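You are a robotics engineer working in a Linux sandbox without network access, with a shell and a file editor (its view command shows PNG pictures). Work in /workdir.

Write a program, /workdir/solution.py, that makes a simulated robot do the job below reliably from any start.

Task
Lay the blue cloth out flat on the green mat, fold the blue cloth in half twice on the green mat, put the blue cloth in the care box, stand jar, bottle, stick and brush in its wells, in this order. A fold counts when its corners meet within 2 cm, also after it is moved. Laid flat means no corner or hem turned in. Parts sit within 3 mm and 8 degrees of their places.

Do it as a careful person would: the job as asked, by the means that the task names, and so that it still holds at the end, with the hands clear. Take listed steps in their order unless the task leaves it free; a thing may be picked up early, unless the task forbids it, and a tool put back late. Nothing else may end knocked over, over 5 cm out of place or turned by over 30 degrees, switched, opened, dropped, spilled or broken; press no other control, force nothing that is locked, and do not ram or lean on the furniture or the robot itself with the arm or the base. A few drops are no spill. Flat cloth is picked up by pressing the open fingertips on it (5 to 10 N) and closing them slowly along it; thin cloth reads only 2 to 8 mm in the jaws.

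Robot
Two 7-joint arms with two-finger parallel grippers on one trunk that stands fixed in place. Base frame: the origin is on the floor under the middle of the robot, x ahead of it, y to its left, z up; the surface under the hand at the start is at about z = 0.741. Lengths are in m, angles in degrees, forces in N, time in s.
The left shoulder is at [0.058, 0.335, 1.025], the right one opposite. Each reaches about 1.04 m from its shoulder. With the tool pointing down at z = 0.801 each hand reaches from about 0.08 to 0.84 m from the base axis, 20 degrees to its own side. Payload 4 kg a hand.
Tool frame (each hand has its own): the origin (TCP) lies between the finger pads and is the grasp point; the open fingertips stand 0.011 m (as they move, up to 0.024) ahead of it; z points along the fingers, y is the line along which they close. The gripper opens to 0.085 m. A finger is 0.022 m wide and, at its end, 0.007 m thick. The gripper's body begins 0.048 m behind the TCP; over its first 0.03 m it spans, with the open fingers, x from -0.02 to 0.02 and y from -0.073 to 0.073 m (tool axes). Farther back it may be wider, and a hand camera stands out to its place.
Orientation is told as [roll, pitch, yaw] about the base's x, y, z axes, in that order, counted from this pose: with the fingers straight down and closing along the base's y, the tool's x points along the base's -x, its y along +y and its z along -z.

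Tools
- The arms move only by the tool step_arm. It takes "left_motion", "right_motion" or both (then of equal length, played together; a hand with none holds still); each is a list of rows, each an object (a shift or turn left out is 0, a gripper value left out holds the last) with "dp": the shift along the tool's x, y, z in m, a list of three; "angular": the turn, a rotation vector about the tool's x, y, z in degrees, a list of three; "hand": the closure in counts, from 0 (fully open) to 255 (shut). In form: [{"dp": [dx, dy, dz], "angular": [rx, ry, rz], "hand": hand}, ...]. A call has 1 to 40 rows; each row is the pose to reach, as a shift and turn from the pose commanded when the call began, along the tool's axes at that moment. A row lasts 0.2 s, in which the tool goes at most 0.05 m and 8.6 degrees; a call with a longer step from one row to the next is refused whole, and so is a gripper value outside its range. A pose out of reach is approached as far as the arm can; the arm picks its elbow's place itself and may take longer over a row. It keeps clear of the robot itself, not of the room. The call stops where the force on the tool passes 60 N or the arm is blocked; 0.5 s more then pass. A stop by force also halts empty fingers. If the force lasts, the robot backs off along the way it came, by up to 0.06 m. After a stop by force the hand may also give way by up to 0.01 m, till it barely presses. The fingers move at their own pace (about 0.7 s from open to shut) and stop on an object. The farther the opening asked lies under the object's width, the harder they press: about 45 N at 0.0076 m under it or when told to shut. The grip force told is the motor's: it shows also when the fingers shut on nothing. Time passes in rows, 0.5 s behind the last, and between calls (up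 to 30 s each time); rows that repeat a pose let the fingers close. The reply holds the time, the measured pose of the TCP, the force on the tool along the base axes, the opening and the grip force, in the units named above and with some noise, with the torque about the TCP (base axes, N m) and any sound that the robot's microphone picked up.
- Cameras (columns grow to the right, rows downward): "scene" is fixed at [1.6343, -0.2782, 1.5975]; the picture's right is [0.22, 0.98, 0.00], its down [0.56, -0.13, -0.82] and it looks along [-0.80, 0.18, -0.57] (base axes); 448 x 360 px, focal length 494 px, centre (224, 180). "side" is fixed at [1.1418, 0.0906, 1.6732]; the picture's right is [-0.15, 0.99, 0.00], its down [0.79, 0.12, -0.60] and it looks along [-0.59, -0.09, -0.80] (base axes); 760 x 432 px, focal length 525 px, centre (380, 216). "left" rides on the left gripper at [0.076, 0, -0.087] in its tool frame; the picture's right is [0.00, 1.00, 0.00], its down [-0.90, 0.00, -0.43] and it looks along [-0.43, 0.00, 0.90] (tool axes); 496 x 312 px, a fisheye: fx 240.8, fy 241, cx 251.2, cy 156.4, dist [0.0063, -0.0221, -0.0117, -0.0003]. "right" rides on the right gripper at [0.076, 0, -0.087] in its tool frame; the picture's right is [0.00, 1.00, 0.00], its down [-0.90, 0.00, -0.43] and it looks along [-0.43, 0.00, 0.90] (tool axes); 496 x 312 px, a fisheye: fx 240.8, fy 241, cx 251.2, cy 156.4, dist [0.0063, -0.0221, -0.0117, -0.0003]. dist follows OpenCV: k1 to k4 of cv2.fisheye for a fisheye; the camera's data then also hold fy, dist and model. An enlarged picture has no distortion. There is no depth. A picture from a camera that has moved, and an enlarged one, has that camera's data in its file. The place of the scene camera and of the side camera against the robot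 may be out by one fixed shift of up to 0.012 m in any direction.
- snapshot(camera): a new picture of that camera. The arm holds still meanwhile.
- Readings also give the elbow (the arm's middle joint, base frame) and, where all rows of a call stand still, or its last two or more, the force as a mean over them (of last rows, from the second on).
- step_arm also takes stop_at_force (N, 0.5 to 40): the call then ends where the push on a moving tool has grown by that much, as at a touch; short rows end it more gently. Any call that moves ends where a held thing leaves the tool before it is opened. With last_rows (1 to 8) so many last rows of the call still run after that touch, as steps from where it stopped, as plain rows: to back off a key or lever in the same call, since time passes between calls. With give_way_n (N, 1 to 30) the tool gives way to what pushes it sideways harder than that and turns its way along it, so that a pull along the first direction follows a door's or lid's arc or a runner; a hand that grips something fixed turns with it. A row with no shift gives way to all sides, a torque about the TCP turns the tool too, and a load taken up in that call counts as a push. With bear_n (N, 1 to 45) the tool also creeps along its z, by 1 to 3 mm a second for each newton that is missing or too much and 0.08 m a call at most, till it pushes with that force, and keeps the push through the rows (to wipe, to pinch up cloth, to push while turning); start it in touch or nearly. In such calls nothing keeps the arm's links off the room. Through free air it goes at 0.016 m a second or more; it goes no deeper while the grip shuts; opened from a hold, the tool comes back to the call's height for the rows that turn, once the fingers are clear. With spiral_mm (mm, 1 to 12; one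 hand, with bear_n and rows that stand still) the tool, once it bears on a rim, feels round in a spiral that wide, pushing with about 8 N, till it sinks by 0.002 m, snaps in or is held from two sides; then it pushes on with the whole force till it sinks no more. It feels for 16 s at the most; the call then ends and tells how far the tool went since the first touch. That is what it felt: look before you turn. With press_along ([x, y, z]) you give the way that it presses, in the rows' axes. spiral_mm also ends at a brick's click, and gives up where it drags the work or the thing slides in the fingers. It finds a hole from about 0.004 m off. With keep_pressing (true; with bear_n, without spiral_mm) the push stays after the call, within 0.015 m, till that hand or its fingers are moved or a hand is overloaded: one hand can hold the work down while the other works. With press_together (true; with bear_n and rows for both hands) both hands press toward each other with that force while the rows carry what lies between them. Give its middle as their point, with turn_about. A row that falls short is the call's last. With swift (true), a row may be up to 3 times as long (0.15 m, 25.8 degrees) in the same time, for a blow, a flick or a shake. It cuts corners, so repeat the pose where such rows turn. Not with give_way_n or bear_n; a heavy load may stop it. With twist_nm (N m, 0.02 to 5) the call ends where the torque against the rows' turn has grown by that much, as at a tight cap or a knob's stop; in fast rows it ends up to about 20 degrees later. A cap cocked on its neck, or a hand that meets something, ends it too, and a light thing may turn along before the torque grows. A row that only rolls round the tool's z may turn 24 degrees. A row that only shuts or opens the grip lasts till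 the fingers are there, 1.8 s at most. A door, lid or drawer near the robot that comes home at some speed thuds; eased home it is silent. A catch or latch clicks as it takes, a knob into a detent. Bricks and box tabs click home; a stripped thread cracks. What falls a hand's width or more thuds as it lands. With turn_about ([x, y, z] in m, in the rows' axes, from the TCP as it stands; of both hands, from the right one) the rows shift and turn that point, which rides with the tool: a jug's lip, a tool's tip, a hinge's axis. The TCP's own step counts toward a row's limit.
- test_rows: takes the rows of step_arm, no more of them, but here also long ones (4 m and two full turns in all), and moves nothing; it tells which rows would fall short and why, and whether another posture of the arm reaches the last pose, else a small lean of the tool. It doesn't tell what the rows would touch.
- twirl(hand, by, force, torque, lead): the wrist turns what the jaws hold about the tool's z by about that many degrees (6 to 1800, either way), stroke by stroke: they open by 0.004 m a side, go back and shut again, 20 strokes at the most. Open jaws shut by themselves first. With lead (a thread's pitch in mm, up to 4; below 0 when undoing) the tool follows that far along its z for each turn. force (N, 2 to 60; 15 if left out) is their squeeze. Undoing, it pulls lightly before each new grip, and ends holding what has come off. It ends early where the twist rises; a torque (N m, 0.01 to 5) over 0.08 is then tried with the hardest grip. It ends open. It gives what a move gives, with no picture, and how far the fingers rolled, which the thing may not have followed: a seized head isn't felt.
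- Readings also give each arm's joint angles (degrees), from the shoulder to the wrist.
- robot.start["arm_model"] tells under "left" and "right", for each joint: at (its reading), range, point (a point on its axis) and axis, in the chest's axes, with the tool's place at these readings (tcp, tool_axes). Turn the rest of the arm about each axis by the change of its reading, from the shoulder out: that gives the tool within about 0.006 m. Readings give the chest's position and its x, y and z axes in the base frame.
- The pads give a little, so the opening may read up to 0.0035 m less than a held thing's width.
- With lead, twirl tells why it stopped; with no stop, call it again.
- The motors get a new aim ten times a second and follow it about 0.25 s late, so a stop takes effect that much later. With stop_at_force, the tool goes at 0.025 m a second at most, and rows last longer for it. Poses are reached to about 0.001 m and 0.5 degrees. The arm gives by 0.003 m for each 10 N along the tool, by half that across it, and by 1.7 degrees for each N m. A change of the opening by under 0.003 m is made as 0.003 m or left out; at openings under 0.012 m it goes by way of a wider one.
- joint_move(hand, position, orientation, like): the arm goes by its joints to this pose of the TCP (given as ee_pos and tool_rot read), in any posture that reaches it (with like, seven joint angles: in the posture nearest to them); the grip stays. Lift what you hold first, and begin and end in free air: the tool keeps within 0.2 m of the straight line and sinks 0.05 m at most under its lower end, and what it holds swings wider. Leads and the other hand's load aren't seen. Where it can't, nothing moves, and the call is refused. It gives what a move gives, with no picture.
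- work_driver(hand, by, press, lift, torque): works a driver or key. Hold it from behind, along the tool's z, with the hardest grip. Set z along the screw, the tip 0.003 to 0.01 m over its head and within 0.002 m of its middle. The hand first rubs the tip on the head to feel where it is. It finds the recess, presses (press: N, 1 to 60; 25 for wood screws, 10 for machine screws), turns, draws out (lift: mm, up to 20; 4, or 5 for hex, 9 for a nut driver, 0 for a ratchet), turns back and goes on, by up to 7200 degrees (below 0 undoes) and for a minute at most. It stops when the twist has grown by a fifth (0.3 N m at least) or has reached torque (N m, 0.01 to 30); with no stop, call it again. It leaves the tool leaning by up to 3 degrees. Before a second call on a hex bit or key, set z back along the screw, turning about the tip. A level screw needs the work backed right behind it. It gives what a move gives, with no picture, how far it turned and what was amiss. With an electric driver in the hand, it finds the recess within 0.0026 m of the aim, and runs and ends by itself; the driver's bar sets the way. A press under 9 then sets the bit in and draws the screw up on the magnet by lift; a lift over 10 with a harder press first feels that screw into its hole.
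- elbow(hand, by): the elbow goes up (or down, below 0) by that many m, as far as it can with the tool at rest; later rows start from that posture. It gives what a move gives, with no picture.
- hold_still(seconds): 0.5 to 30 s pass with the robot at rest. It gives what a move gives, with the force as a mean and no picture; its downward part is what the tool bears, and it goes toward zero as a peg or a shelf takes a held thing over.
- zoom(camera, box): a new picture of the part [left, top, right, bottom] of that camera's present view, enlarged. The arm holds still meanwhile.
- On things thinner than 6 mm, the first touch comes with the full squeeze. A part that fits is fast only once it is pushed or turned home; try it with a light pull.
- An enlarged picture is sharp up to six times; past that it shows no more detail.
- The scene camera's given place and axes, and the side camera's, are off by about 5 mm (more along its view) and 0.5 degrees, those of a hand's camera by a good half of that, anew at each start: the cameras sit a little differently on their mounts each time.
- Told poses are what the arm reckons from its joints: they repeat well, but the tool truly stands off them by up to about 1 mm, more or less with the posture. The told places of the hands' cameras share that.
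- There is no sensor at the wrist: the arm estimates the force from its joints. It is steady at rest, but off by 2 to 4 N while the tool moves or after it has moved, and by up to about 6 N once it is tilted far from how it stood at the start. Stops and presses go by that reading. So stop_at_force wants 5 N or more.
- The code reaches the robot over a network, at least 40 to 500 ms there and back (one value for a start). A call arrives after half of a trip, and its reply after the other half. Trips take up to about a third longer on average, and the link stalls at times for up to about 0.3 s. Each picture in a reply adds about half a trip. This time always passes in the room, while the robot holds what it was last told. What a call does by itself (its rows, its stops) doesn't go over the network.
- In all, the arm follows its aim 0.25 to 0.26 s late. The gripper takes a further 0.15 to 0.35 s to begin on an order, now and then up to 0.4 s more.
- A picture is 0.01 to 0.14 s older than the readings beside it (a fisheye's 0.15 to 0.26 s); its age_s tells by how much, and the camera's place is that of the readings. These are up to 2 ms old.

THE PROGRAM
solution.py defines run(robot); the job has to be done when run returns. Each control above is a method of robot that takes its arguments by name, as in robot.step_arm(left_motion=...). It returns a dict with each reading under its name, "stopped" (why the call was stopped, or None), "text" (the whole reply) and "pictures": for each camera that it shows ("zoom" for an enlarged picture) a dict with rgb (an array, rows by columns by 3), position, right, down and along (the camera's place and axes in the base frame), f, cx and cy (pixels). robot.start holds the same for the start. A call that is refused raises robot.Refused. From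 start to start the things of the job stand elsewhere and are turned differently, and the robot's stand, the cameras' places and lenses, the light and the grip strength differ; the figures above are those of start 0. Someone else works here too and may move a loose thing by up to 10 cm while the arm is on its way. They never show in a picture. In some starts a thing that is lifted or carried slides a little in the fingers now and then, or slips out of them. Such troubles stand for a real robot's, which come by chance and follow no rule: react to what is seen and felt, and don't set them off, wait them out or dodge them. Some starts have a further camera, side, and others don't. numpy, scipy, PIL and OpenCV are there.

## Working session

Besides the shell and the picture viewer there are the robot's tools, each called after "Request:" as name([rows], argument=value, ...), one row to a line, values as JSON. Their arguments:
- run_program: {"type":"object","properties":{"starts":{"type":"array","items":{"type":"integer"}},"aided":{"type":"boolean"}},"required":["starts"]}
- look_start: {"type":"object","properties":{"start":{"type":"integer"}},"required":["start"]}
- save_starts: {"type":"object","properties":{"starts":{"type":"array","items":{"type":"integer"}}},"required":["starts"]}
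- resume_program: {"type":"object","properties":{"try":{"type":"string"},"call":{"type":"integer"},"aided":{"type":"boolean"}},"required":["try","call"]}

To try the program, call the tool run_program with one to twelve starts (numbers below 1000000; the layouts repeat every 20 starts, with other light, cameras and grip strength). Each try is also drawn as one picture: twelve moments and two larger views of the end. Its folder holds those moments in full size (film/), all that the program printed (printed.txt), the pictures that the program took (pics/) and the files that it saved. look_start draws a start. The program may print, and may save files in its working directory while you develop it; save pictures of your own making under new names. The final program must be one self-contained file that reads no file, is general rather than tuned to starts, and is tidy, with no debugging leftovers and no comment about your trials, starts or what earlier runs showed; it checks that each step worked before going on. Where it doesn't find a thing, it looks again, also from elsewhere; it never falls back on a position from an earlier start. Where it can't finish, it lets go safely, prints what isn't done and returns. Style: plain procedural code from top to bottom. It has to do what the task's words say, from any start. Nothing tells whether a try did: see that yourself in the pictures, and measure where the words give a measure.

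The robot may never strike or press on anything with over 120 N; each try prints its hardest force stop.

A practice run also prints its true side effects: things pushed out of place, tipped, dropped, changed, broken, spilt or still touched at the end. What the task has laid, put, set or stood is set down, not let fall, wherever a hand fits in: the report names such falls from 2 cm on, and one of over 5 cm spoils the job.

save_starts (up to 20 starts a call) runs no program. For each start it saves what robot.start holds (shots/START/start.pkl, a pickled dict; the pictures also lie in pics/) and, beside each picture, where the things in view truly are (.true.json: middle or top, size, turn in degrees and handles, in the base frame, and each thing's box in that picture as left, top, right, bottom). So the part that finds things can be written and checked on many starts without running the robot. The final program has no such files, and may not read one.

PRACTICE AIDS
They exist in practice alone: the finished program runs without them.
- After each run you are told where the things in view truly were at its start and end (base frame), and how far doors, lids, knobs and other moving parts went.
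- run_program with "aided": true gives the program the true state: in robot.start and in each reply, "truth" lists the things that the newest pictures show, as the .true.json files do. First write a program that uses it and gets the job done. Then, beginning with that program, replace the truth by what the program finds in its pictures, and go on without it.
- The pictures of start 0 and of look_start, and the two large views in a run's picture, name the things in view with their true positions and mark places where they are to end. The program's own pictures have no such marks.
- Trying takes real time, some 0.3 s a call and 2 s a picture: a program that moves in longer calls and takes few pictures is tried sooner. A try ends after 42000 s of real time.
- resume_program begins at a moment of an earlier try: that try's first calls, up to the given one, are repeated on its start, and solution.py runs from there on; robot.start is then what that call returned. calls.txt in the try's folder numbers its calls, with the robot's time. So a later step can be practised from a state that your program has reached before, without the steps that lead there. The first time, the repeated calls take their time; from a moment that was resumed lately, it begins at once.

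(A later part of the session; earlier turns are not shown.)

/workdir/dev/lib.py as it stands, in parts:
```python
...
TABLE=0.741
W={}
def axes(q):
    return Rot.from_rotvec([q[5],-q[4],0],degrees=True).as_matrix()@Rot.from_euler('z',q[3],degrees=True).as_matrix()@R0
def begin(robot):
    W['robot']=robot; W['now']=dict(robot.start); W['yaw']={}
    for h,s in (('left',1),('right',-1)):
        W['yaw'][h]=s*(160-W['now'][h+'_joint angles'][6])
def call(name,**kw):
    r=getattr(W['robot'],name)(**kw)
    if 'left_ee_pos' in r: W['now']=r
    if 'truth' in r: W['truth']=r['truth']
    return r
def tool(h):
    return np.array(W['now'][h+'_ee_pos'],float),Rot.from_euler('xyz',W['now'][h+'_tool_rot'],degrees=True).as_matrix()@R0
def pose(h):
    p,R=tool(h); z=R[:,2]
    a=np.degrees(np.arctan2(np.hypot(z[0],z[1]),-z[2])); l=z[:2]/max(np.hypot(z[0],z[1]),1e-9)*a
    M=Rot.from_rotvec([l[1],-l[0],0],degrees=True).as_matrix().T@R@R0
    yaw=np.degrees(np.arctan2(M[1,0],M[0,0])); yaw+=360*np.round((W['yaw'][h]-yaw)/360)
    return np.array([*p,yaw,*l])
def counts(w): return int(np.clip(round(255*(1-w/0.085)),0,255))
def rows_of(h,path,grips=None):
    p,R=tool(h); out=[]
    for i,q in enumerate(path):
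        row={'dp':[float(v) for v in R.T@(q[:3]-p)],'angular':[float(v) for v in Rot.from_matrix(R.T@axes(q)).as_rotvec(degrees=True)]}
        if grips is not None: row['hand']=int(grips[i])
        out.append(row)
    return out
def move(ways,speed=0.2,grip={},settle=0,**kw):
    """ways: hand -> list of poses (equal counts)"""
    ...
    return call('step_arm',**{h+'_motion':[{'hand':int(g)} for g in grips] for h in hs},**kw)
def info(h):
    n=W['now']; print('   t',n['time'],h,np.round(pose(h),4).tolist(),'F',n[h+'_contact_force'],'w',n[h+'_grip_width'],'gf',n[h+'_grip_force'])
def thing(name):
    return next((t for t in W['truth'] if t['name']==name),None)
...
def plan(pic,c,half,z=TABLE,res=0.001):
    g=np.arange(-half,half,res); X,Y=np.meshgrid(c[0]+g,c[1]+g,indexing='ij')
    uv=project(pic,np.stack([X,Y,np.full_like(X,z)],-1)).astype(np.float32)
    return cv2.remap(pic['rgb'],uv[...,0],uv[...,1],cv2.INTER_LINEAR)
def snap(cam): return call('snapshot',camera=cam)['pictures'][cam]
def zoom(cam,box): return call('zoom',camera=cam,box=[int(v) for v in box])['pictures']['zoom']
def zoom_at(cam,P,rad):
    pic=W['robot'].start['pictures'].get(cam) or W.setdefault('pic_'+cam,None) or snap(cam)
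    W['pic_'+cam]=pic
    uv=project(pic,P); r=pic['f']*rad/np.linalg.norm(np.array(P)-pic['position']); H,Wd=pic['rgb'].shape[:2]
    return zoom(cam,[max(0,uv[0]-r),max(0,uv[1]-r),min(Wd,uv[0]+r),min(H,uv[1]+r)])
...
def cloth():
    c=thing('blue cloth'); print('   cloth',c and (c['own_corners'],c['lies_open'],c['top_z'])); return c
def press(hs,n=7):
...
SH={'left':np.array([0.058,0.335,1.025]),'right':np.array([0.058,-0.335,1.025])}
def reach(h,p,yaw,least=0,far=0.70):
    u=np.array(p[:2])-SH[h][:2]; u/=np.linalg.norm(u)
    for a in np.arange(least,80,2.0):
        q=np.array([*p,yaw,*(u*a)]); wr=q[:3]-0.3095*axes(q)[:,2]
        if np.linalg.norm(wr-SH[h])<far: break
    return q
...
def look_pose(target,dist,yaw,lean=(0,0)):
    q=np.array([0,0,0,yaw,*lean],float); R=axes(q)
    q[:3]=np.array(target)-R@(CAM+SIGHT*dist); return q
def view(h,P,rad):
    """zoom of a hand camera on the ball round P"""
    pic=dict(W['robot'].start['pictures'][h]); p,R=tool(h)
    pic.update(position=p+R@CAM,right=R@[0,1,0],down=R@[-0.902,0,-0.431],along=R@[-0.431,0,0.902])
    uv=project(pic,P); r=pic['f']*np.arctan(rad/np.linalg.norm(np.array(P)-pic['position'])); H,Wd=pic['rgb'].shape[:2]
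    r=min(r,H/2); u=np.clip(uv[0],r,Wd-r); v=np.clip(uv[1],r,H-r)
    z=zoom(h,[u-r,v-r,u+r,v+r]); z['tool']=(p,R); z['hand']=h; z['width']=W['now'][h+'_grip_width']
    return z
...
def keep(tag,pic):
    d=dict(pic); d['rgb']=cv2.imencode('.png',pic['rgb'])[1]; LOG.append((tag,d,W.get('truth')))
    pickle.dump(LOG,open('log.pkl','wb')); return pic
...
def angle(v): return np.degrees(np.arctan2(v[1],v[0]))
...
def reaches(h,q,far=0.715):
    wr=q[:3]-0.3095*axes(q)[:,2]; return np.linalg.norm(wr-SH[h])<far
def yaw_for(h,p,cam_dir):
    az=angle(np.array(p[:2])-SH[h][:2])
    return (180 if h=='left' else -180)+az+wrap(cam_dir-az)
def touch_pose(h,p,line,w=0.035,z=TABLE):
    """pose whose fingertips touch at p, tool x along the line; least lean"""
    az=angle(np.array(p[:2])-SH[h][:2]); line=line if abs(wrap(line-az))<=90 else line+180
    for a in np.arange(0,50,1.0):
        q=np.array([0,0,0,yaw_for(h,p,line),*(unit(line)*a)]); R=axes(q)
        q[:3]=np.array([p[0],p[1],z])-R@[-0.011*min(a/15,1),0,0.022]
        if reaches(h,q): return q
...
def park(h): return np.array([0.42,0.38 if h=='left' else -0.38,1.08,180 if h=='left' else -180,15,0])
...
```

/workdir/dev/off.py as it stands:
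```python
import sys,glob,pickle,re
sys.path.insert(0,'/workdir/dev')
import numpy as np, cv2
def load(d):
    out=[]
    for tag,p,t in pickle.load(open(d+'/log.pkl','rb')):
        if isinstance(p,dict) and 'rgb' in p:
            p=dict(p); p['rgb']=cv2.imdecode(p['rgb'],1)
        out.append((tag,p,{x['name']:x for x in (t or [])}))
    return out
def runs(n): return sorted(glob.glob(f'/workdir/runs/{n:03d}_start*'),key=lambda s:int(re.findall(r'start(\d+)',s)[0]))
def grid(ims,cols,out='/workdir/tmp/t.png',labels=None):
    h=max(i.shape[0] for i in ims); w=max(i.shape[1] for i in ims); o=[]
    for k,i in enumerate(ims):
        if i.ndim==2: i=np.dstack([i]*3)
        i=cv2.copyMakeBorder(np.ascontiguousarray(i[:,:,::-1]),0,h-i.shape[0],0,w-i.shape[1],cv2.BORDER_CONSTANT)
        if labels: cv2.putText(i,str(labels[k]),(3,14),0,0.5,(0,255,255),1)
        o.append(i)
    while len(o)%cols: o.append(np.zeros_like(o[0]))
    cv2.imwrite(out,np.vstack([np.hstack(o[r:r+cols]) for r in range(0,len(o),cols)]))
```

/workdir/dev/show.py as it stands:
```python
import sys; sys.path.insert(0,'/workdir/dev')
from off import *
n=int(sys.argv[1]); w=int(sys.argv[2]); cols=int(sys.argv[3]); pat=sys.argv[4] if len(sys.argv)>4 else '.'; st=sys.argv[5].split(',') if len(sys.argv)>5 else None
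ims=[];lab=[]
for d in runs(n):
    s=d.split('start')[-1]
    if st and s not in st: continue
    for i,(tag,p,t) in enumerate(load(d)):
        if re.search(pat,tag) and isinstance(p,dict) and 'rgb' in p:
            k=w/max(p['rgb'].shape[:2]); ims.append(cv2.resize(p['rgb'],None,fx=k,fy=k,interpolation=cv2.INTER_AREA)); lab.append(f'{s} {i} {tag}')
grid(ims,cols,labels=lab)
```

Request:
run_program(starts=[0,3,4,17], aided=true)

```text
start 0: the program crashed; ended at 6 s after 2 calls; force stops 0; side effects: none; picture: runs/006_start0/film.png
truly, at the start (base frame, m): blue cloth middle [0.78, 0.292, 0.759], its own corners [[0.661, 0.288, 0.741], [0.763, 0.268, 0.741], [0.91, 0.366, 0.741], [0.758, 0.218, 0.741]], 27% lying open; green mat top [0.61, 0.0, 0.741], turned -90.0 degrees; care box top [0.615, -0.345, 0.746], turned -90.0 degrees; polish jar middle [0.505, 0.228, 0.764], turned 25.0 degrees; dip bottle middle [0.521, 0.35, 0.777], turned 100.0 degrees; rouge stick middle [0.405, 0.465, 0.769], turned -119.0 degrees; dusting brush middle [0.518, 0.285, 0.777], turned -69.0 degrees; walnut care box middle [0.58, -0.345, 0.755], turned -90.0 degrees
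truly, at the end (base frame, m): blue cloth middle [0.78, 0.292, 0.759], its own corners [[0.661, 0.288, 0.741], [0.763, 0.268, 0.741], [0.91, 0.366, 0.741], [0.758, 0.218, 0.741]], 27% lying open; green mat top [0.61, 0.0, 0.741], turned -90.0 degrees; care box top [0.615, -0.345, 0.746], turned -90.0 degrees; polish jar middle [0.505, 0.228, 0.764], turned 25.0 degrees; dip bottle middle [0.521, 0.35, 0.777], turned 100.0 degrees; rouge stick middle [0.405, 0.465, 0.769], turned -119.0 degrees; dusting brush middle [0.518, 0.285, 0.777], turned -69.0 degrees; walnut care box middle [0.58, -0.345, 0.755], turned -90.0 degrees
0 {'left': (array([0.90054434, 0.3439412 ]), np.float64(-113.20273414118863), np.float64(0.023999999999999997)), 'right': (array([0.77878961, 0.23361384]), np.float64(36.90804147504616), np.float64(0.025999999999999995))} {'left': None, 'right': array([   0.77422002,    0.2301819 ,    0.76492364, -143.09195852,
         31.98401526,   24.02129821])}
Traceback (most recent call last):
  File "solution.py", line 171, in run
    move({h:[up(Q[h],0.12),up(Q[h],0.008)] for h in Q},speed=0.2)
             ~~^^^^^^^^^^^
  File "solution.py", line 170, in <lambda>
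    up=lambda q,d: q+[0,0,d,0,0,0]
                   ~^~~~~~~~~~~~~~
TypeError: unsupported operand type(s) for +: 'NoneType' and 'list'

start 3: the program ran to its end; ended at 50 s after 20 calls; force stops 0; side effects: none; picture: runs/006_start3/film.png
truly, at the start (base frame, m): blue cloth middle [0.662, 0.196, 0.76], its own corners [[0.535, 0.237, 0.743], [0.641, 0.211, 0.741], [0.783, 0.225, 0.741], [0.626, 0.105, 0.742]], 28% lying open; green mat top [0.56, -0.05, 0.741], turned -90.0 degrees; care box top [0.565, -0.395, 0.746], turned -90.0 degrees; polish jar middle [0.419, 0.383, 0.763], turned 174.0 degrees; dip bottle middle [0.533, 0.378, 0.777], turned 17.0 degrees; rouge stick middle [0.445, 0.229, 0.769], turned 25.0 degrees; dusting brush middle [0.377, 0.237, 0.777], turned -53.0 degrees; walnut care box middle [0.53, -0.395, 0.755], turned -90.0 degrees
truly, at the end (base frame, m): blue cloth middle [0.558, -0.063, 0.746], its own corners [[0.454, -0.137, 0.742], [0.399, 0.063, 0.75], [0.704, 0.088, 0.742], [0.707, -0.184, 0.75]], 77% lying open; green mat top [0.56, -0.05, 0.741], turned -90.0 degrees; care box top [0.565, -0.395, 0.746], turned -90.0 degrees; polish jar middle [0.419, 0.383, 0.763], turned 174.0 degrees; dip bottle middle [0.533, 0.378, 0.777], turned 17.0 degrees; rouge stick middle [0.445, 0.229, 0.769], turned 25.0 degrees; dusting brush middle [0.377, 0.237, 0.777], turned -53.0 degrees; walnut care box middle [0.53, -0.395, 0.755], turned -90.0 degrees
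3 {'left': (array([0.76783656, 0.21195891]), np.float64(-139.3033201616522), np.float64(0.02)), 'right': (array([0.64787772, 0.1148674 ]), np.float64(24.276560849472837), np.float64(0.023999999999999997))} {'left': array([7.68629298e-01, 2.12640695e-01, 7.63084989e-01, 2.20696680e+02,
       2.27451637e+00, 1.95616341e+00]), 'right': array([ 6.49770386e-01,  1.15721036e-01,  7.63339407e-01, -1.55723439e+02,
        5.46942928e+00,  2.46684887e+00])}
   t 11.2 left [0.7688, 0.2121, 0.7637, 220.8975, 2.2575, 1.8231] F [-1.1, -0.3, 4.3] w 0.0456 gf 0.7
   t 11.2 right [0.651, 0.116, 0.7649, -155.4052, 5.4971, 2.4066] F [-3.4, 0.1, 6.8] w 0.0456 gf 1.4
   t 19.6 left [0.7706, 0.2129, 0.7662, 221.0838, 2.7306, 1.5854] F [-1.3, 1.9, 8.5] w 0.0084 gf 6.1
   t 19.6 right [0.6513, 0.1195, 0.7672, -155.4893, 5.4676, 2.712] F [-2.9, 2.7, 7.9] w 0.0021 gf 24.7
   t 22.5 left [0.7691, 0.2118, 0.8196, 220.4899, 2.465, 1.5791] F [-0.8, 2.0, 0.3] w 0.0021 gf 27.0
   t 22.5 right [0.651, 0.1161, 0.8198, -155.6049, 5.1412, 2.2222] F [-2.5, 1.6, -2.1] w 0.0021 gf 25.2
   cloth ([[0.536, 0.237, 0.745], [0.641, 0.211, 0.741], [0.798, 0.215, 0.805], [0.628, 0.112, 0.81]], 0.23, 0.814)
{'left': np.float64(225.0), 'right': np.float64(-45.0)} 0.134446
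   cloth ([[0.633, -0.177, 0.82], [0.568, 0.063, 0.816], [0.643, 0.085, 1.074], [0.625, -0.182, 1.094]], 0.13, 1.095)
   t 32.3 left [0.3788, 0.0708, 1.074, 224.9136, -0.0736, -1.7676] F [-0.2, -32.8, 0.5] w 0.0024 gf 28.6
   t 32.3 right [0.3787, -0.1698, 1.0726, -44.7147, -0.0094, 1.8384] F [0.5, 34.4, 0.7] w 0.0024 gf 27.4
   cloth ([[0.405, -0.183, 0.792], [0.347, 0.065, 0.785], [0.412, 0.093, 1.05], [0.399, -0.187, 1.06]], 0.12, 1.067)
  move: stopped in row 22 (left hand): the arm was blocked; the commanded pose is now the measured one {}
   t 38.5 left [0.6762, 0.0541, 0.7737, 226.6468, -1.6717, -6.1267] F [-0.3, -4.4, -0.1] w 0.0021 gf 27.4
   t 38.5 right [0.6837, -0.178, 0.772, -44.6221, -0.8649, 2.3982] F [-0.8, 6.5, -1.8] w 0.0021 gf 24.9
   cloth ([[0.453, -0.137, 0.742], [0.399, 0.063, 0.75], [0.703, 0.083, 0.742], [0.704, -0.194, 0.758]], 0.74, 0.766)
   cloth ([[0.454, -0.137, 0.742], [0.399, 0.063, 0.75], [0.704, 0.088, 0.742], [0.707, -0.184, 0.75]], 0.77, 0.767)

start 4: the program ran to its end; ended at 38 s after 20 calls; force stops 0; side effects: none; picture: runs/006_start4/film.png
truly, at the start (base frame, m): blue cloth middle [0.75, 0.194, 0.758], its own corners [[0.632, 0.23, 0.741], [0.715, 0.162, 0.741], [0.896, 0.226, 0.741], [0.72, 0.146, 0.741]], 27% lying open; green mat top [0.61, -0.1, 0.741], turned -90.0 degrees; care box top [0.615, -0.445, 0.746], turned -90.0 degrees; polish jar middle [0.516, 0.341, 0.763], turned 37.0 degrees; dip bottle middle [0.445, 0.187, 0.777], turned -8.0 degrees; rouge stick middle [0.426, 0.27, 0.769], turned -152.0 degrees; dusting brush middle [0.559, 0.205, 0.777], turned 16.0 degrees; walnut care box middle [0.58, -0.445, 0.755], turned -90.0 degrees
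truly, at the end (base frame, m): blue cloth middle [0.75, 0.194, 0.758], its own corners [[0.632, 0.23, 0.741], [0.715, 0.162, 0.741], [0.896, 0.226, 0.741], [0.72, 0.146, 0.741]], 27% lying open; green mat top [0.61, -0.1, 0.741], turned -90.0 degrees; care box top [0.615, -0.445, 0.746], turned -90.0 degrees; polish jar middle [0.516, 0.341, 0.763], turned 37.0 degrees; dip bottle middle [0.445, 0.187, 0.777], turned -8.0 degrees; rouge stick middle [0.426, 0.27, 0.769], turned -152.0 degrees; dusting brush middle [0.559, 0.205, 0.777], turned 16.0 degrees; walnut care box middle [0.58, -0.445, 0.755], turned -90.0 degrees
4 {'left': (array([0.87511005, 0.20735569]), np.float64(-138.25104198652718), np.float64(0.027999999999999994)), 'right': (array([0.73479139, 0.15946161]), np.float64(42.305250703616124), np.float64(0.02))} {'left': array([8.70535534e-01, 2.03272928e-01, 7.64820260e-01, 2.21748958e+02,
       3.05888489e+01, 2.73005920e+01]), 'right': array([   0.7356055 ,    0.16020253,    0.7655721 , -137.6947493 ,
         17.74966597,   16.15392701])}
  move: None {'right hand out of reach, approached as far as the arm can': 'row 9 (row 9: the arm would meet the other arm; short by 0.023 m and 1.0 degrees)'}
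   t 11.6 left [0.8531, 0.2089, 0.9006, 214.3676, 27.8322, 23.1197] F [-0.4, -0.8, -1.1] w 0.0352 gf 0.1
   t 11.6 right [0.6908, 0.1113, 0.8855, -140.315, 18.2294, 15.6153] F [-1.8, 0.9, -1.3] w 0.0352 gf 0.1
   t 14.0 left [0.8599, 0.2146, 0.888, 214.3351, 27.8931, 23.0318] F [0.1, -0.5, -1.3] w 0.0 gf 30.9
   t 14.0 right [0.6958, 0.115, 0.872, -140.3146, 18.3064, 15.6791] F [0.6, 0.5, -1.6] w 0.0 gf 28.5
   t 15.9 left [0.8596, 0.2146, 0.9492, 214.3026, 27.9539, 22.9439] F [-0.7, -0.9, -2.5] w 0.0 gf 31.6
   t 15.9 right [0.6957, 0.1145, 0.932, -140.3146, 18.3064, 15.6791] F [0.1, 0.7, -1.0] w 0.0 gf 28.6
   cloth ([[0.632, 0.23, 0.741], [0.715, 0.162, 0.741], [0.896, 0.226, 0.741], [0.72, 0.146, 0.741]], 0.27, 0.801)
{'left': np.float64(225.0), 'right': np.float64(-45.0)} 0.13303199999999998
   cloth ([[0.632, 0.23, 0.741], [0.715, 0.162, 0.741], [0.896, 0.226, 0.741], [0.72, 0.146, 0.741]], 0.27, 0.801)
   t 24.1 left [0.4299, 0.0324, 1.0713, 225.2, -0.2129, 0.2114] F [1.2, -0.1, 0.5] w 0.0 gf 31.4
   t 24.1 right [0.4301, -0.2328, 1.0693, -44.7993, 0.4238, 0.1429] F [1.2, -0.8, -1.1] w 0.0 gf 28.0
   cloth ([[0.632, 0.23, 0.741], [0.715, 0.162, 0.741], [0.896, 0.226, 0.741], [0.72, 0.146, 0.741]], 0.27, 0.801)
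   t 29.2 left [0.7411, 0.0328, 0.7702, 224.9033, 7.4205, -3.1836] F [-1.4, -0.5, 0.3] w 0.0 gf 31.0
   t 29.2 right [0.7384, -0.235, 0.768, -45.2998, -0.2118, 0.0718] F [0.2, 1.0, -1.1] w 0.0 gf 28.0
   cloth ([[0.632, 0.23, 0.741], [0.715, 0.162, 0.741], [0.896, 0.226, 0.741], [0.72, 0.146, 0.741]], 0.27, 0.801)
   cloth ([[0.632, 0.23, 0.741], [0.715, 0.162, 0.741], [0.896, 0.226, 0.741], [0.72, 0.146, 0.741]], 0.27, 0.801)

start 17: the program ran to its end; ended at 48 s after 20 calls; force stops 0; side effects: none; picture: runs/006_start17/film.png
truly, at the start (base frame, m): blue cloth middle [0.613, 0.265, 0.759], its own corners [[0.501, 0.291, 0.741], [0.598, 0.26, 0.741], [0.76, 0.239, 0.741], [0.581, 0.205, 0.742]], 25% lying open; green mat top [0.51, 0.0, 0.741], turned -90.0 degrees; care box top [0.515, -0.345, 0.746], turned -90.0 degrees; polish jar middle [0.437, 0.299, 0.763], turned 124.0 degrees; dip bottle middle [0.368, 0.442, 0.777], turned 24.0 degrees; rouge stick middle [0.33, 0.316, 0.769], turned -4.0 degrees; dusting brush middle [0.459, 0.394, 0.777], turned 49.0 degrees; walnut care box middle [0.48, -0.345, 0.755], turned -90.0 degrees
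truly, at the end (base frame, m): blue cloth middle [0.528, 0.008, 0.743], its own corners [[0.4, -0.175, 0.744], [0.358, 0.134, 0.745], [0.645, 0.166, 0.742], [0.658, -0.114, 0.745]], 92% lying open; green mat top [0.51, 0.0, 0.741], turned -90.0 degrees; care box top [0.515, -0.345, 0.746], turned -90.0 degrees; polish jar middle [0.437, 0.299, 0.763], turned 124.0 degrees; dip bottle middle [0.368, 0.442, 0.777], turned 24.0 degrees; rouge stick middle [0.33, 0.316, 0.769], turned -4.0 degrees; dusting brush middle [0.459, 0.394, 0.777], turned 49.0 degrees; walnut care box middle [0.48, -0.345, 0.755], turned -90.0 degrees
17 {'left': (array([0.73440385, 0.23443521]), np.float64(-169.88822861083156), np.float64(0.025999999999999995)), 'right': (array([0.60297697, 0.20399368]), np.float64(-2.6217332591397438), np.float64(0.022))} {'left': array([  0.73440385,   0.23443521,   0.763     , 190.11177139,
         0.        ,   0.        ]), 'right': array([   0.60705987,    0.20380672,    0.76525479, -182.62173326,
         16.98220595,   -0.77761249])}
   t 13.1 left [0.7343, 0.2357, 0.7634, 190.3001, -0.0805, -0.1163] F [1.4, 0.4, 6.5] w 0.0456 gf 0.7
   t 13.1 right [0.6093, 0.2054, 0.7661, -182.885, 17.0832, -0.7638] F [-2.5, 0.5, 4.5] w 0.0456 gf 1.5
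   t 21.1 left [0.7356, 0.2355, 0.7658, 190.2998, 0.2147, -0.0626] F [0.8, 0.7, 8.1] w 0.0019 gf 26.1
   t 21.1 right [0.6109, 0.2094, 0.7688, -182.3497, 17.1262, 0.2682] F [-0.4, 4.0, 7.1] w 0.0024 gf 12.7
   t 23.6 left [0.7337, 0.235, 0.8199, 190.2998, -0.2147, 0.0626] F [0.5, -0.9, 0.6] w 0.0019 gf 25.9
   t 23.6 right [0.6113, 0.2052, 0.821, -182.4557, 16.7971, -0.4287] F [-0.2, 0.5, 0.6] w 0.0019 gf 11.7
   cloth ([[0.501, 0.29, 0.741], [0.598, 0.26, 0.741], [0.763, 0.227, 0.801], [0.579, 0.202, 0.785]], 0.21, 0.822)
{'left': np.float64(225.0), 'right': np.float64(-44.99999999999997)} 0.13303199999999998
   cloth ([[0.568, -0.113, 0.832], [0.543, 0.095, 0.812], [0.587, 0.124, 1.085], [0.583, -0.132, 1.064]], 0.14, 1.098)
   t 32.6 left [0.3302, 0.1238, 1.0723, 225.1102, 0.2857, -1.5551] F [0.7, -24.7, 3.1] w 0.0019 gf 26.4
   t 32.6 right [0.3304, -0.1239, 1.0712, -44.9079, 0.4219, 1.4149] F [-0.7, 23.4, 0.8] w 0.0029 gf 14.9
   cloth ([[0.337, -0.127, 0.794], [0.295, 0.105, 0.789], [0.36, 0.135, 1.049], [0.355, -0.134, 1.032]], 0.13, 1.066)
   t 37.9 left [0.6376, 0.1378, 0.7697, 224.7998, -0.2119, 0.0715] F [-0.8, -20.5, 3.6] w 0.0019 gf 26.6
   t 37.9 right [0.638, -0.1378, 0.7722, -44.7997, -0.2823, -0.1424] F [-0.5, 19.9, 4.3] w 0.0019 gf 37.0
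   cloth ([[0.392, -0.18, 0.744], [0.355, 0.131, 0.745], [0.65, 0.15, 0.742], [0.631, -0.132, 0.742]], 0.88, 0.764)
   cloth ([[0.4, -0.175, 0.744], [0.358, 0.134, 0.745], [0.645, 0.166, 0.742], [0.658, -0.114, 0.745]], 0.92, 0.772)
```

```bash
cd /workdir; python3 dev/show.py 6 220 9
```

```text
(no output)
```

View /workdir/tmp/t.png

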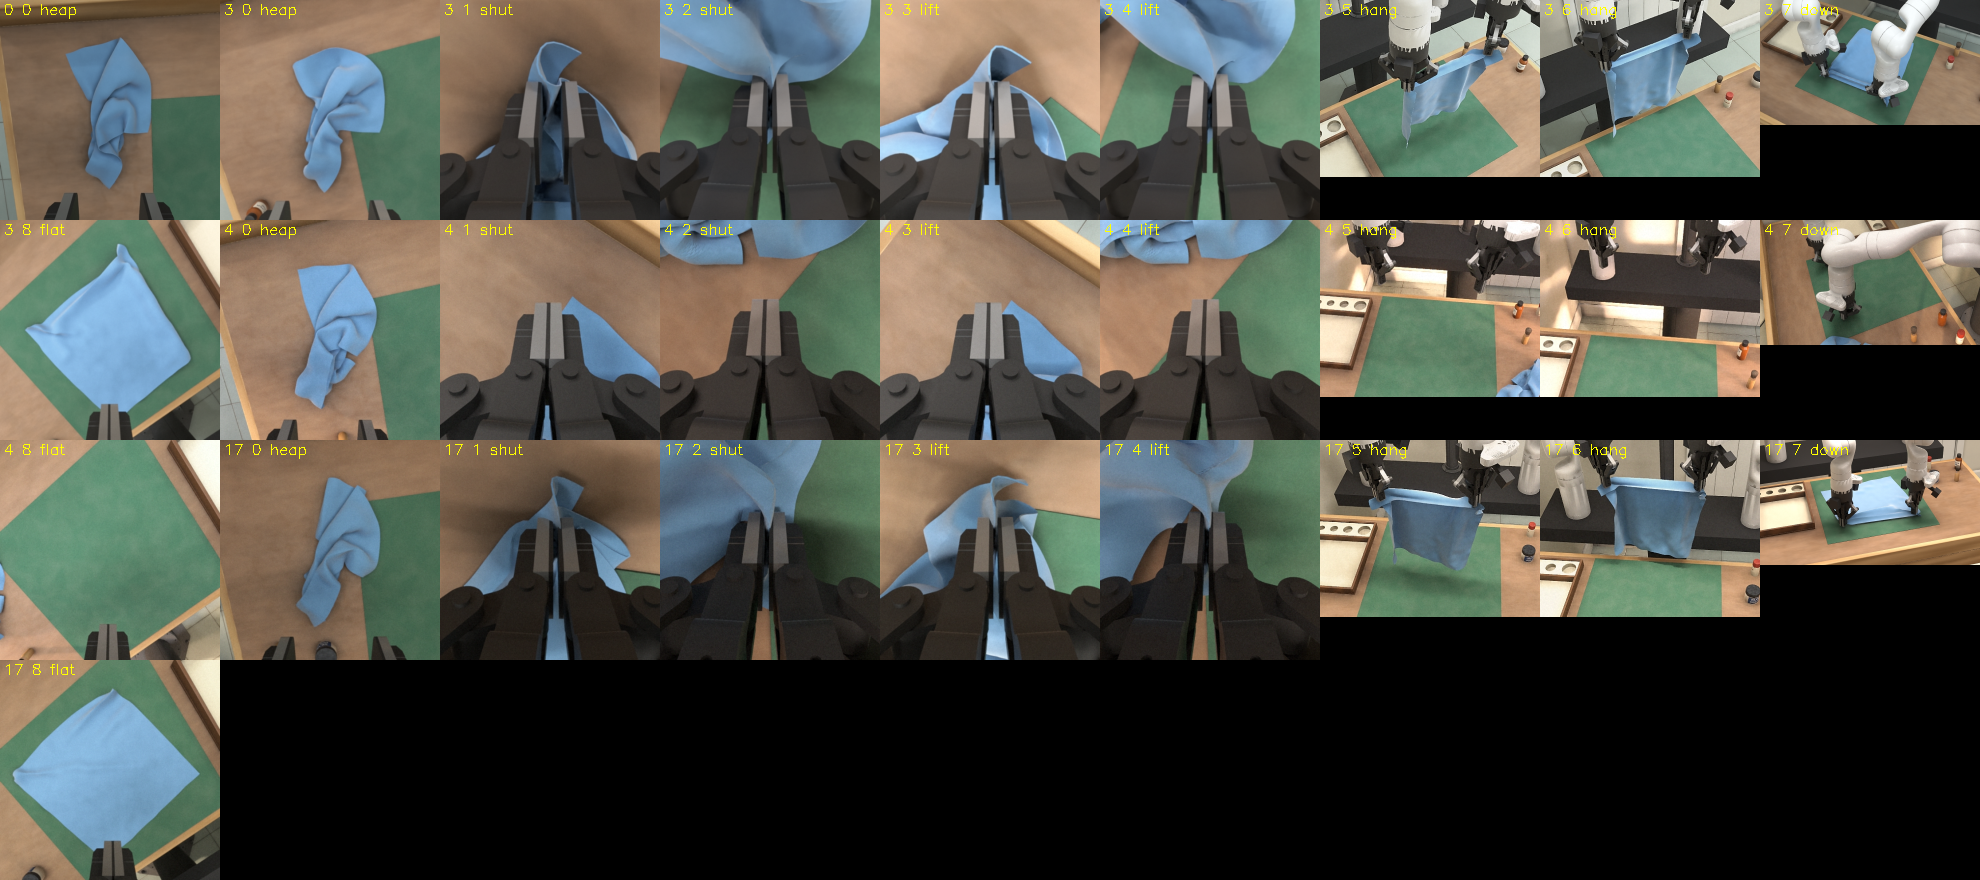

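```bash
cd /workdir
cat runs/006_start17/calls.txt | tr '\n' ';'; cat > tmp/v.py <<'E'
import sys; sys.path.insert(0,'dev')
from off import *; from lib import *
ims=[]
for s in (3,17):
    tag,p,t=load(f'runs/006_start{s}')[-1]; c=t['blue cloth']; res=0.0007; h=0.22
    im=plan(p,c['centre'],h,res=res)
    for i,k in enumerate(c['own_corners']):
        u=(int((k[1]-c['centre'][1]+h)/res),int((k[0]-c['centre'][0]+h)/res)); cv2.circle(im,u,6,(255,0,0),1); cv2.putText(im,str(i),(u[0]+6,u[1]),0,0.5,(255,255,0),1)
    ims.append(im)
grid(ims,2)
E
python3 tmp/v.py
```

```text
1 6.2 s step_arm;2 6.4 s zoom;3 11.7 s step_arm;4 13.1 s step_arm;5 21.1 s step_arm;6 21.3 s zoom;7 21.5 s zoom;8 23.6 s step_arm;9 23.7 s zoom;10 23.9 s zoom;11 29.0 s step_arm;12 29.1 s zoom;13 32.6 s step_arm;14 32.8 s zoom;15 37.9 s step_arm;16 38.0 s zoom;17 41.5 s step_arm;18 43.1 s step_arm;19 47.9 s step_arm;20 48.1 s zoom;
```

View /workdir/tmp/t.png

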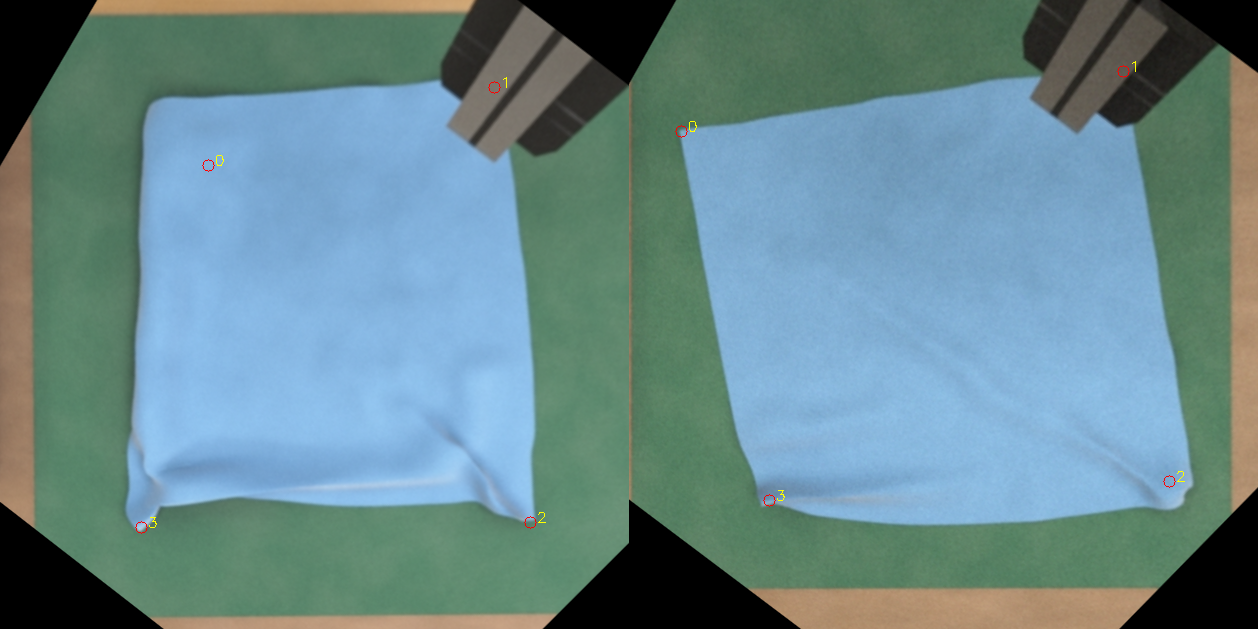

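```bash
cd /workdir; python3 - <<'E'
s=open('dev/lib.py').read()
s=s.replace("""W['robot']=robot; W['now']=dict(robot.start); W['yaw']={}
""","""W['robot']=robot; W['now']=dict(robot.start); W['yaw']={}; W['cam']={}
    if 'left_ee_pos' not in robot.start: call('hold_still',seconds=0.5)
    for c in ('left','right','scene'): W['cam'][c]=robot.start['pictures'].get(c) or snap(c)
    if 'truth' in robot.start: W['truth']=robot.start['truth']
""")
s=s.replace("pic=dict(W['robot'].start['pictures'][h])","pic=dict(W['cam'][h])")
s=s.replace("W['yaw'][h]=s*(160-W['now'][h+'_joint angles'][6])","W['yaw'][h]=s*(172-W['now'][h+'_joint angles'][6])+angle(tool(h)[0][:2]-SH[h][:2])")
s=s.replace("def info(h):\n    n=W['now']; print('   t',n['time'],h,np.round(pose(h),4).tolist(),","def info(h):\n    n=W['now']; print('   t',n['time'],h[0],np.round(pose(h)[:3],4).tolist(),")
open('dev/lib.py','w').write(s)
E
cat > dev/e5.py <<'E'
def run(robot):
    begin(robot); L='left'; R='right'; H=[L,R]
    up=lambda q,d: q+[0,0,d,0,0,0]
    # w0, force, turn of the ridge from the bisector, inset, steps
    T=[(0.025,8,0,0.026,3),(0.018,8,0,0.018,1),(0.025,8,90,0.030,3),(0.025,8,45,0.030,3),(0.025,0,0,0.026,3)]
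    for w0,F,turn,inset,n in T:
        t0=time.time(); snap('scene'); C=np.array(thing('blue cloth')['own_corners'])[:,:2]; Q={}
        for h,i in ((L,1),(R,0)):
            u=C.mean(0)-C[i]; u/=np.linalg.norm(u)
            Q[h]=touch_pose(h,C[i]+u*inset,angle(u)+turn*(1 if h==L else -1))
        move({h:[up(Q[h],0.07),up(Q[h],0.006)] for h in Q},speed=0.2,grip={h:w0 for h in H})
        ta=W['now']['time']
        if F:
            call('step_arm',**{h+'_motion':[{}]*3 for h in Q},bear_n=F); z=[pose(h)[2] for h in H]
            g=np.linspace(counts(w0),counts(0.013),n+1)[1:].tolist()+[255]*2
            call('step_arm',**{h+'_motion':[{'hand':int(v),'dp':[0.0003*(i%2==0),0,0]} for i,v in enumerate(g)] for h in H},bear_n=F)
        else:
            call('step_arm',**{h+'_motion':[{}]*3 for h in Q},bear_n=8); z=[pose(h)[2] for h in H]
            g=np.linspace(counts(w0),counts(0.013),n+1)[1:].tolist()+[255]*4
            call('step_arm',**{h+'_motion':[{'hand':int(v),'dp':[0.001*(i%2==0),0,0]} for i,v in enumerate(g)] for h in H})
        print((w0,F,turn,inset,n),'took',round(W['now']['time']-ta,1),np.round(z,4),[(W['now'][h+'_grip_width'],W['now'][h+'_grip_force'],W['now'][h+'_contact_force'][2]) for h in H])
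        P={h:pose(h) for h in H}
        move({h:[up(P[h],0.05)] for h in Q},speed=0.1)
        for h in Q: keep('lift',zoom(h,[190,140,310,260]))
        print('   ',[(W['now'][h+'_grip_width'],W['now'][h+'_grip_force']) for h in H],thing('blue cloth')['own_corners'][1::-1])
        move({h:[up(P[h],0.004)] for h in Q},speed=0.1); ta=W['now']['time']
        move({h:[up(P[h],0.006)] for h in Q},grip={h:0.04 for h in Q},settle=2)
        move({h:[up(P[h],0.07)] for h in Q})
        for h in Q: keep('free',zoom(h,[190,100,310,220]))
        print('   ',round(W['now']['time']-ta,1),thing('blue cloth')['own_corners'][1::-1],round(time.time()-t0))
E
cat dev/lib.py dev/e5.py > solution.py
```

```text
(no output)
```

Request:
resume_program(try="006_start17", call=19, aided=true)

```text
start 17: the program ran to its end; ended at 124 s after 63 calls; force stops 0; side effects: none; picture: runs/007_start17/film.png
truly, at the start (base frame, m): blue cloth middle [0.613, 0.265, 0.759], its own corners [[0.501, 0.291, 0.741], [0.598, 0.26, 0.741], [0.76, 0.239, 0.741], [0.581, 0.205, 0.742]], 25% lying open; green mat top [0.51, 0.0, 0.741], turned -90.0 degrees; care box top [0.515, -0.345, 0.746], turned -90.0 degrees; polish jar middle [0.437, 0.299, 0.763], turned 124.0 degrees; dip bottle middle [0.368, 0.442, 0.777], turned 24.0 degrees; rouge stick middle [0.33, 0.316, 0.769], turned -4.0 degrees; dusting brush middle [0.459, 0.394, 0.777], turned 49.0 degrees; walnut care box middle [0.48, -0.345, 0.755], turned -90.0 degrees
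truly, at the end (base frame, m): blue cloth middle [0.505, 0.011, 0.744], its own corners [[0.382, -0.158, 0.755], [0.327, 0.127, 0.745], [0.629, 0.183, 0.742], [0.67, -0.114, 0.742]], 92% lying open; green mat top [0.51, 0.0, 0.741], turned -90.0 degrees; care box top [0.515, -0.345, 0.746], turned -90.0 degrees; polish jar middle [0.437, 0.299, 0.763], turned 124.0 degrees; dip bottle middle [0.368, 0.442, 0.777], turned 24.0 degrees; rouge stick middle [0.33, 0.316, 0.769], turned -4.0 degrees; dusting brush middle [0.459, 0.394, 0.777], turned 49.0 degrees; walnut care box middle [0.48, -0.345, 0.755], turned -90.0 degrees
(0.025, 8, 0, 0.026, 3) took 4.2 [0.7663 0.767 ] [(0.0, 29.3, 7.5), (0.0019, 36.6, 8.2)]
    [(0.0, 29.7), (0.0019, 37.1)] [[0.349, 0.123, 0.746], [0.4, -0.173, 0.801]]
    3.0 [[0.349, 0.123, 0.746], [0.4, -0.176, 0.758]] 93
(0.018, 8, 0, 0.018, 1) took 7.6 [0.7667 0.7672] [(0.0, 29.5, 7.8), (0.0029, 5.0, 9.1)]
    [(0.0, 30.0), (0.0019, 37.0)] [[0.341, 0.111, 0.746], [0.401, -0.175, 0.807]]
    3.1 [[0.341, 0.111, 0.746], [0.4, -0.178, 0.765]] 118
(0.025, 8, 90, 0.03, 3) took 3.9 [0.7662 0.7679] [(0.0016, 36.7, 7.7), (0.0, 29.8, 7.8)]
    [(0.0016, 36.7), (0.0, 30.3)] [[0.35, 0.101, 0.776], [0.388, -0.175, 0.752]]
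    3.0 [[0.339, 0.108, 0.742], [0.391, -0.168, 0.75]] 109
(0.025, 8, 45, 0.03, 3) took 3.9 [0.7663 0.7673] [(0.0016, 36.7, 8.1), (0.0, 29.6, 8.0)]
  move: stopped in row 4 (right hand): the held thing left the tool; the commanded pose is now the measured one {}
    [(0.0016, 37.0), (0.0, 29.9)] [[0.339, 0.112, 0.766], [0.388, -0.157, 0.753]]
    3.0 [[0.33, 0.125, 0.745], [0.384, -0.153, 0.751]] 87
(0.025, 0, 0, 0.026, 3) took 3.2 [0.7664 0.767 ] [(0.0, 29.8, 5.2), (0.0016, 36.8, 7.1)]
    [(0.0, 29.3), (0.0016, 36.4)] [[0.327, 0.127, 0.745], [0.388, -0.147, 0.804]]
    3.1 [[0.327, 0.127, 0.745], [0.382, -0.158, 0.755]] 92
```

```bash
cd /workdir; ls runs | tail -2; python3 dev/show.py 7 240 8
```

```text
006_start4
007_start17
```

View /workdir/tmp/t.png

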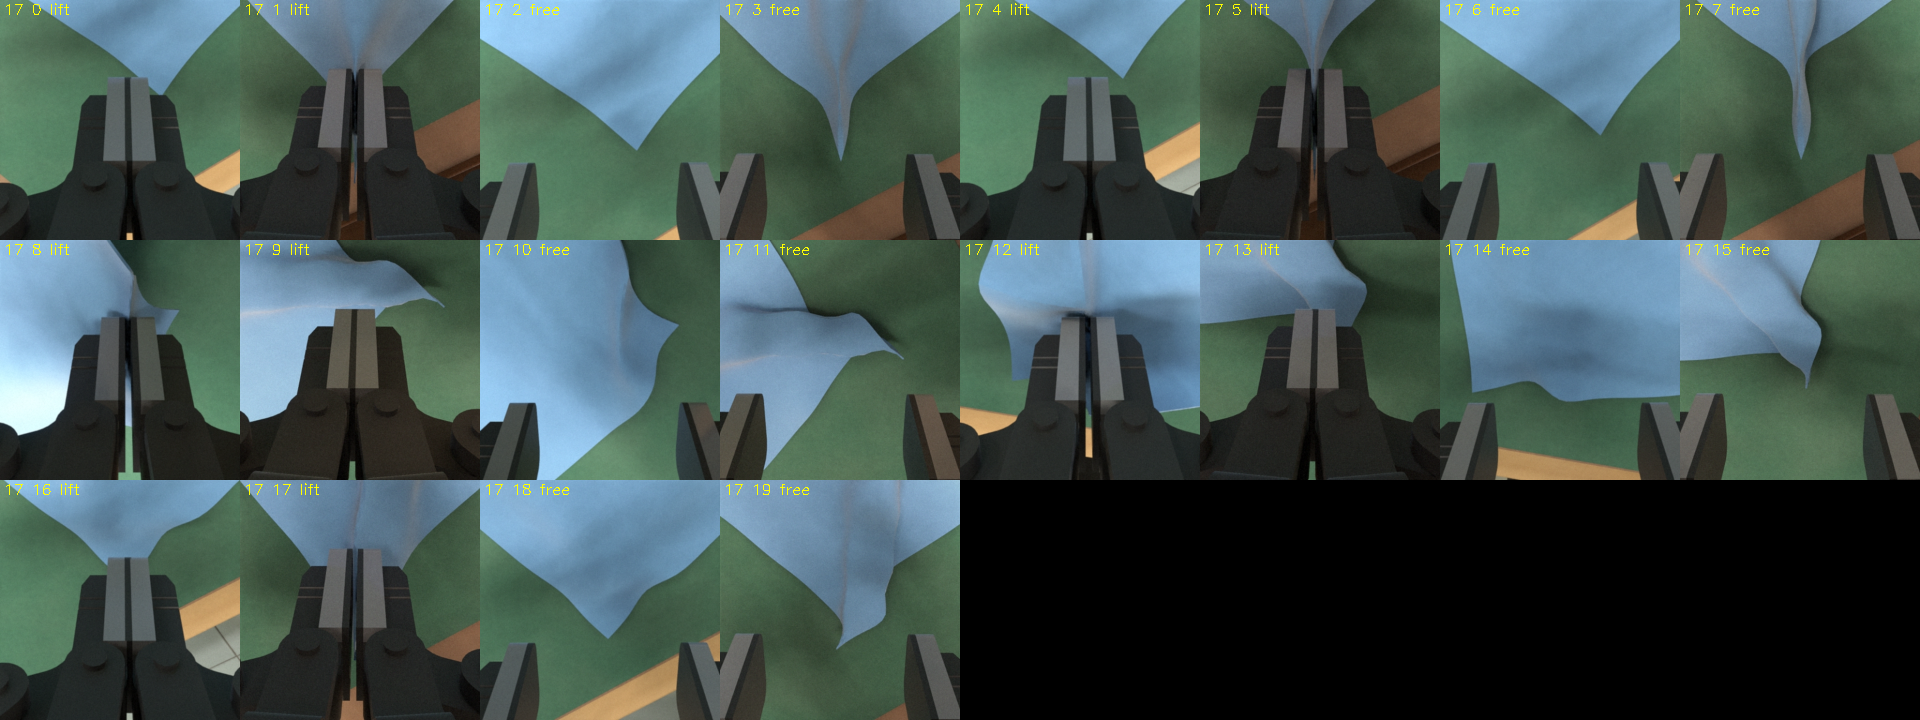

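```bash
cd /workdir
cat >> dev/lib.py <<'E'
def tip_pose(h,p,cam_dir,lean=(0,0)):
    """pose with the shut fingertips at p; leans outward as far as the reach needs"""
    u=np.array(p[:2])-SH[h][:2]; u/=np.linalg.norm(u)
    for a in np.arange(0,70,1.0):
        q=np.array([0,0,0,yaw_for(h,p,cam_dir),*(np.array(lean)+u*a)]); q[:3]=np.array(p)-0.024*axes(q)[:,2]
        if reaches(h,q): break
    return q
def up(q,d): return q+[0,0,d,0,0,0]
def holding(h): return W['now'][h+'_grip_width']>0.0008
def pinch(Q,w0,F=8,clear=0.06):
    move({h:[up(Q[h],clear),up(Q[h],0.008)] for h in Q},speed=0.2,grip={h:w0 for h in Q}); ta=W['now']['time']
    call('step_arm',**{h+'_motion':[{}]*3 for h in Q},bear_n=F); z=[pose(h)[2] for h in Q]
    g=np.linspace(counts(w0),counts(0.013),int(w0/0.008))[1:].tolist()+[255]*3
    call('step_arm',**{h+'_motion':[{'hand':int(v),'dp':[0.001*(i%2==0),0,0.003*max(0,0.5-i/len(g))]} for i,v in enumerate(g)] for h in Q},bear_n=F)
    a=[(W['now'][h+'_grip_width'],W['now'][h+'_grip_force']) for h in Q]
    move({h:[up(pose(h),0.03)] for h in Q},speed=0.1)
    print('  pinch',round(W['now']['time']-ta,1),np.round(z,4),a,[(W['now'][h+'_grip_width'],W['now'][h+'_grip_force']) for h in Q])
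    return all(holding(h) for h in Q)
def unpinch(hs,w0,shift):
    call('step_arm',**{h+'_motion':[{}]*3 for h in hs},bear_n=6)
    n=int(w0/0.008); f=np.r_[np.linspace(0.013/w0,1,n),1,1]; rows={}
    for h in hs:
        q=pose(h); rows[h+'_motion']=rows_of(h,[q+[shift[0]*k,shift[1]*k,-0.003*k*k,0,0,0] for k in np.r_[0,f[:-1]]],[counts(w0*k) for k in f])
    call('step_arm',**rows)
    print('  unpinch',[W['now'][h+'_contact_force'] for h in hs])
def lay(hs,cam,foot,d,length,lean=0,end=0.004,drag=0.008,floor=TABLE,speed=0.12):
    """foot: hand -> where the cloth's lower hem is to lie below that hand; d: the way it is laid"""
    d=np.array(d,float)
    def at(h,s,z,k): return tip_pose(h,[*(foot[h]+d*s),floor+z],cam[h],-d*lean*k)
    move({h:[at(h,-0.03,length+0.03,0)] for h in hs},speed=0.15,settle=2)
    keep('hang',zoom_at('side',[*foot[hs[0]],floor+length/2],0.22)); print('  F',[W['now'][h+'_contact_force'] for h in hs])
    move({h:[at(h,0.02,length-0.012,0),at(h,length*0.6,length*0.55,0.5),at(h,length-0.02,0.035,1),at(h,length+drag,end,1)] for h in hs},speed=speed)
def overview(c,tag):
    c=[c[0],c[1],TABLE]; h='right'
    move({'left':[park('left')],h:[look_pose([c[0]-0.03,c[1],TABLE],0.45,-180,(20,12))]},speed=0.24,settle=2)
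    keep(tag,view(h,c,0.23)); return cloth()
E
cat > dev/e6.py <<'E'
def run(robot):
    begin(robot); L='left'; R='right'; H=[L,R]; snap('scene'); mat=np.array(thing('green mat')['top'])
    W['pic_side']=snap('side')
    C=np.array(cloth()['own_corners'])[:,:2]; w0=0.04; S=0.305
    e=C[1]-C[0]; e/=np.linalg.norm(e); n=np.array([e[1],-e[0]]); dep=0.011+w0/2
    Q={L:touch_pose(L,C[1]-e*0.014+n*dep,angle(e)),R:touch_pose(R,C[0]+e*0.014+n*dep,angle(e))}
    Q[L][3]=yaw_for(L,Q[L],angle(e)); Q[R][3]=yaw_for(R,Q[R],angle(-e))
    if not pinch(Q,w0,clear=0.1): return
    half=np.linalg.norm(Q[L][:2]-Q[R][:2])/2-0.001; cam={L:90,R:-90}; sg={L:1,R:-1}
    length=S-dep-w0/2
    move({h:[tip_pose(h,[mat[0]+0.05,mat[1]+sg[h]*half,TABLE+0.22],cam[h])] for h in H},speed=0.15)
    lay(H,cam,{h:np.array([mat[0]+S/2,mat[1]+sg[h]*half]) for h in H},[-1,0],length)
    for h in H: keep('down',zoom(h,[170,120,330,280]))
    unpinch(H,w0,[-w0/2,0]); move({h:[up(pose(h),0.08)] for h in H})
    C=np.array(overview(mat,'flat')['own_corners'])[:,:2]
    # fold 1
    a=(C[1]+C[2])/2; b=(C[0]+C[3])/2; e=a-b; e/=np.linalg.norm(e)
    Q={L:touch_pose(L,a-e*0.014,angle(e)),R:touch_pose(R,b+e*0.014,angle(e))}
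    Q[L][3]=yaw_for(L,Q[L],angle(e)); Q[R][3]=yaw_for(R,Q[R],angle(-e))
    if not pinch(Q,w0,clear=0.1): return
    half=np.linalg.norm(Q[L][:2]-Q[R][:2])/2-0.001; length=S/2-w0/2
    move({h:[tip_pose(h,[*Q[h][:2],TABLE+length+0.03],cam[h])] for h in H},speed=0.12)
    lay(H,cam,{h:np.array([mat[0]+S/4,mat[1]+sg[h]*half]) for h in H},[-1,0],length,lean=35,end=0.015)
    for h in H: keep('down',zoom(h,[170,120,330,280]))
    move({h:[pose(h)] for h in H},grip={h:0.022 for h in H},settle=2)
    move({h:[pose(h)+[-0.04,0,0.02,0,0,0],pose(h)+[-0.05,0,0.08,0,-35,0]] for h in H},speed=0.1)
    C=np.array(overview(mat,'fold1')['own_corners'])[:,:2]
    # fold 2
    m=C.mean(0)+[-0.07,0]
    Q={R:touch_pose(R,m,0)}
    if not pinch(Q,0.05,clear=0.1): return
    length=S/2-0.025
    move({R:[tip_pose(R,[*m,TABLE+length+0.03],0)]},speed=0.12); cloth()
    lay([R],{R:0},{R:np.array([m[0],mat[1]+0.05])},[0,-1],length,lean=35,end=0.015)
    keep('down',zoom(R,[170,120,330,280]))
    move({R:[pose(R)]},grip={R:0.03},settle=2)
    move({R:[pose(R)+[0,-0.04,0.02,0,0,0],pose(R)+[0,-0.05,0.08,0,0,-35]]},speed=0.1)
    overview(mat,'fold2')
E
cat dev/lib.py dev/e6.py > solution.py
```

```text
(no output)
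```

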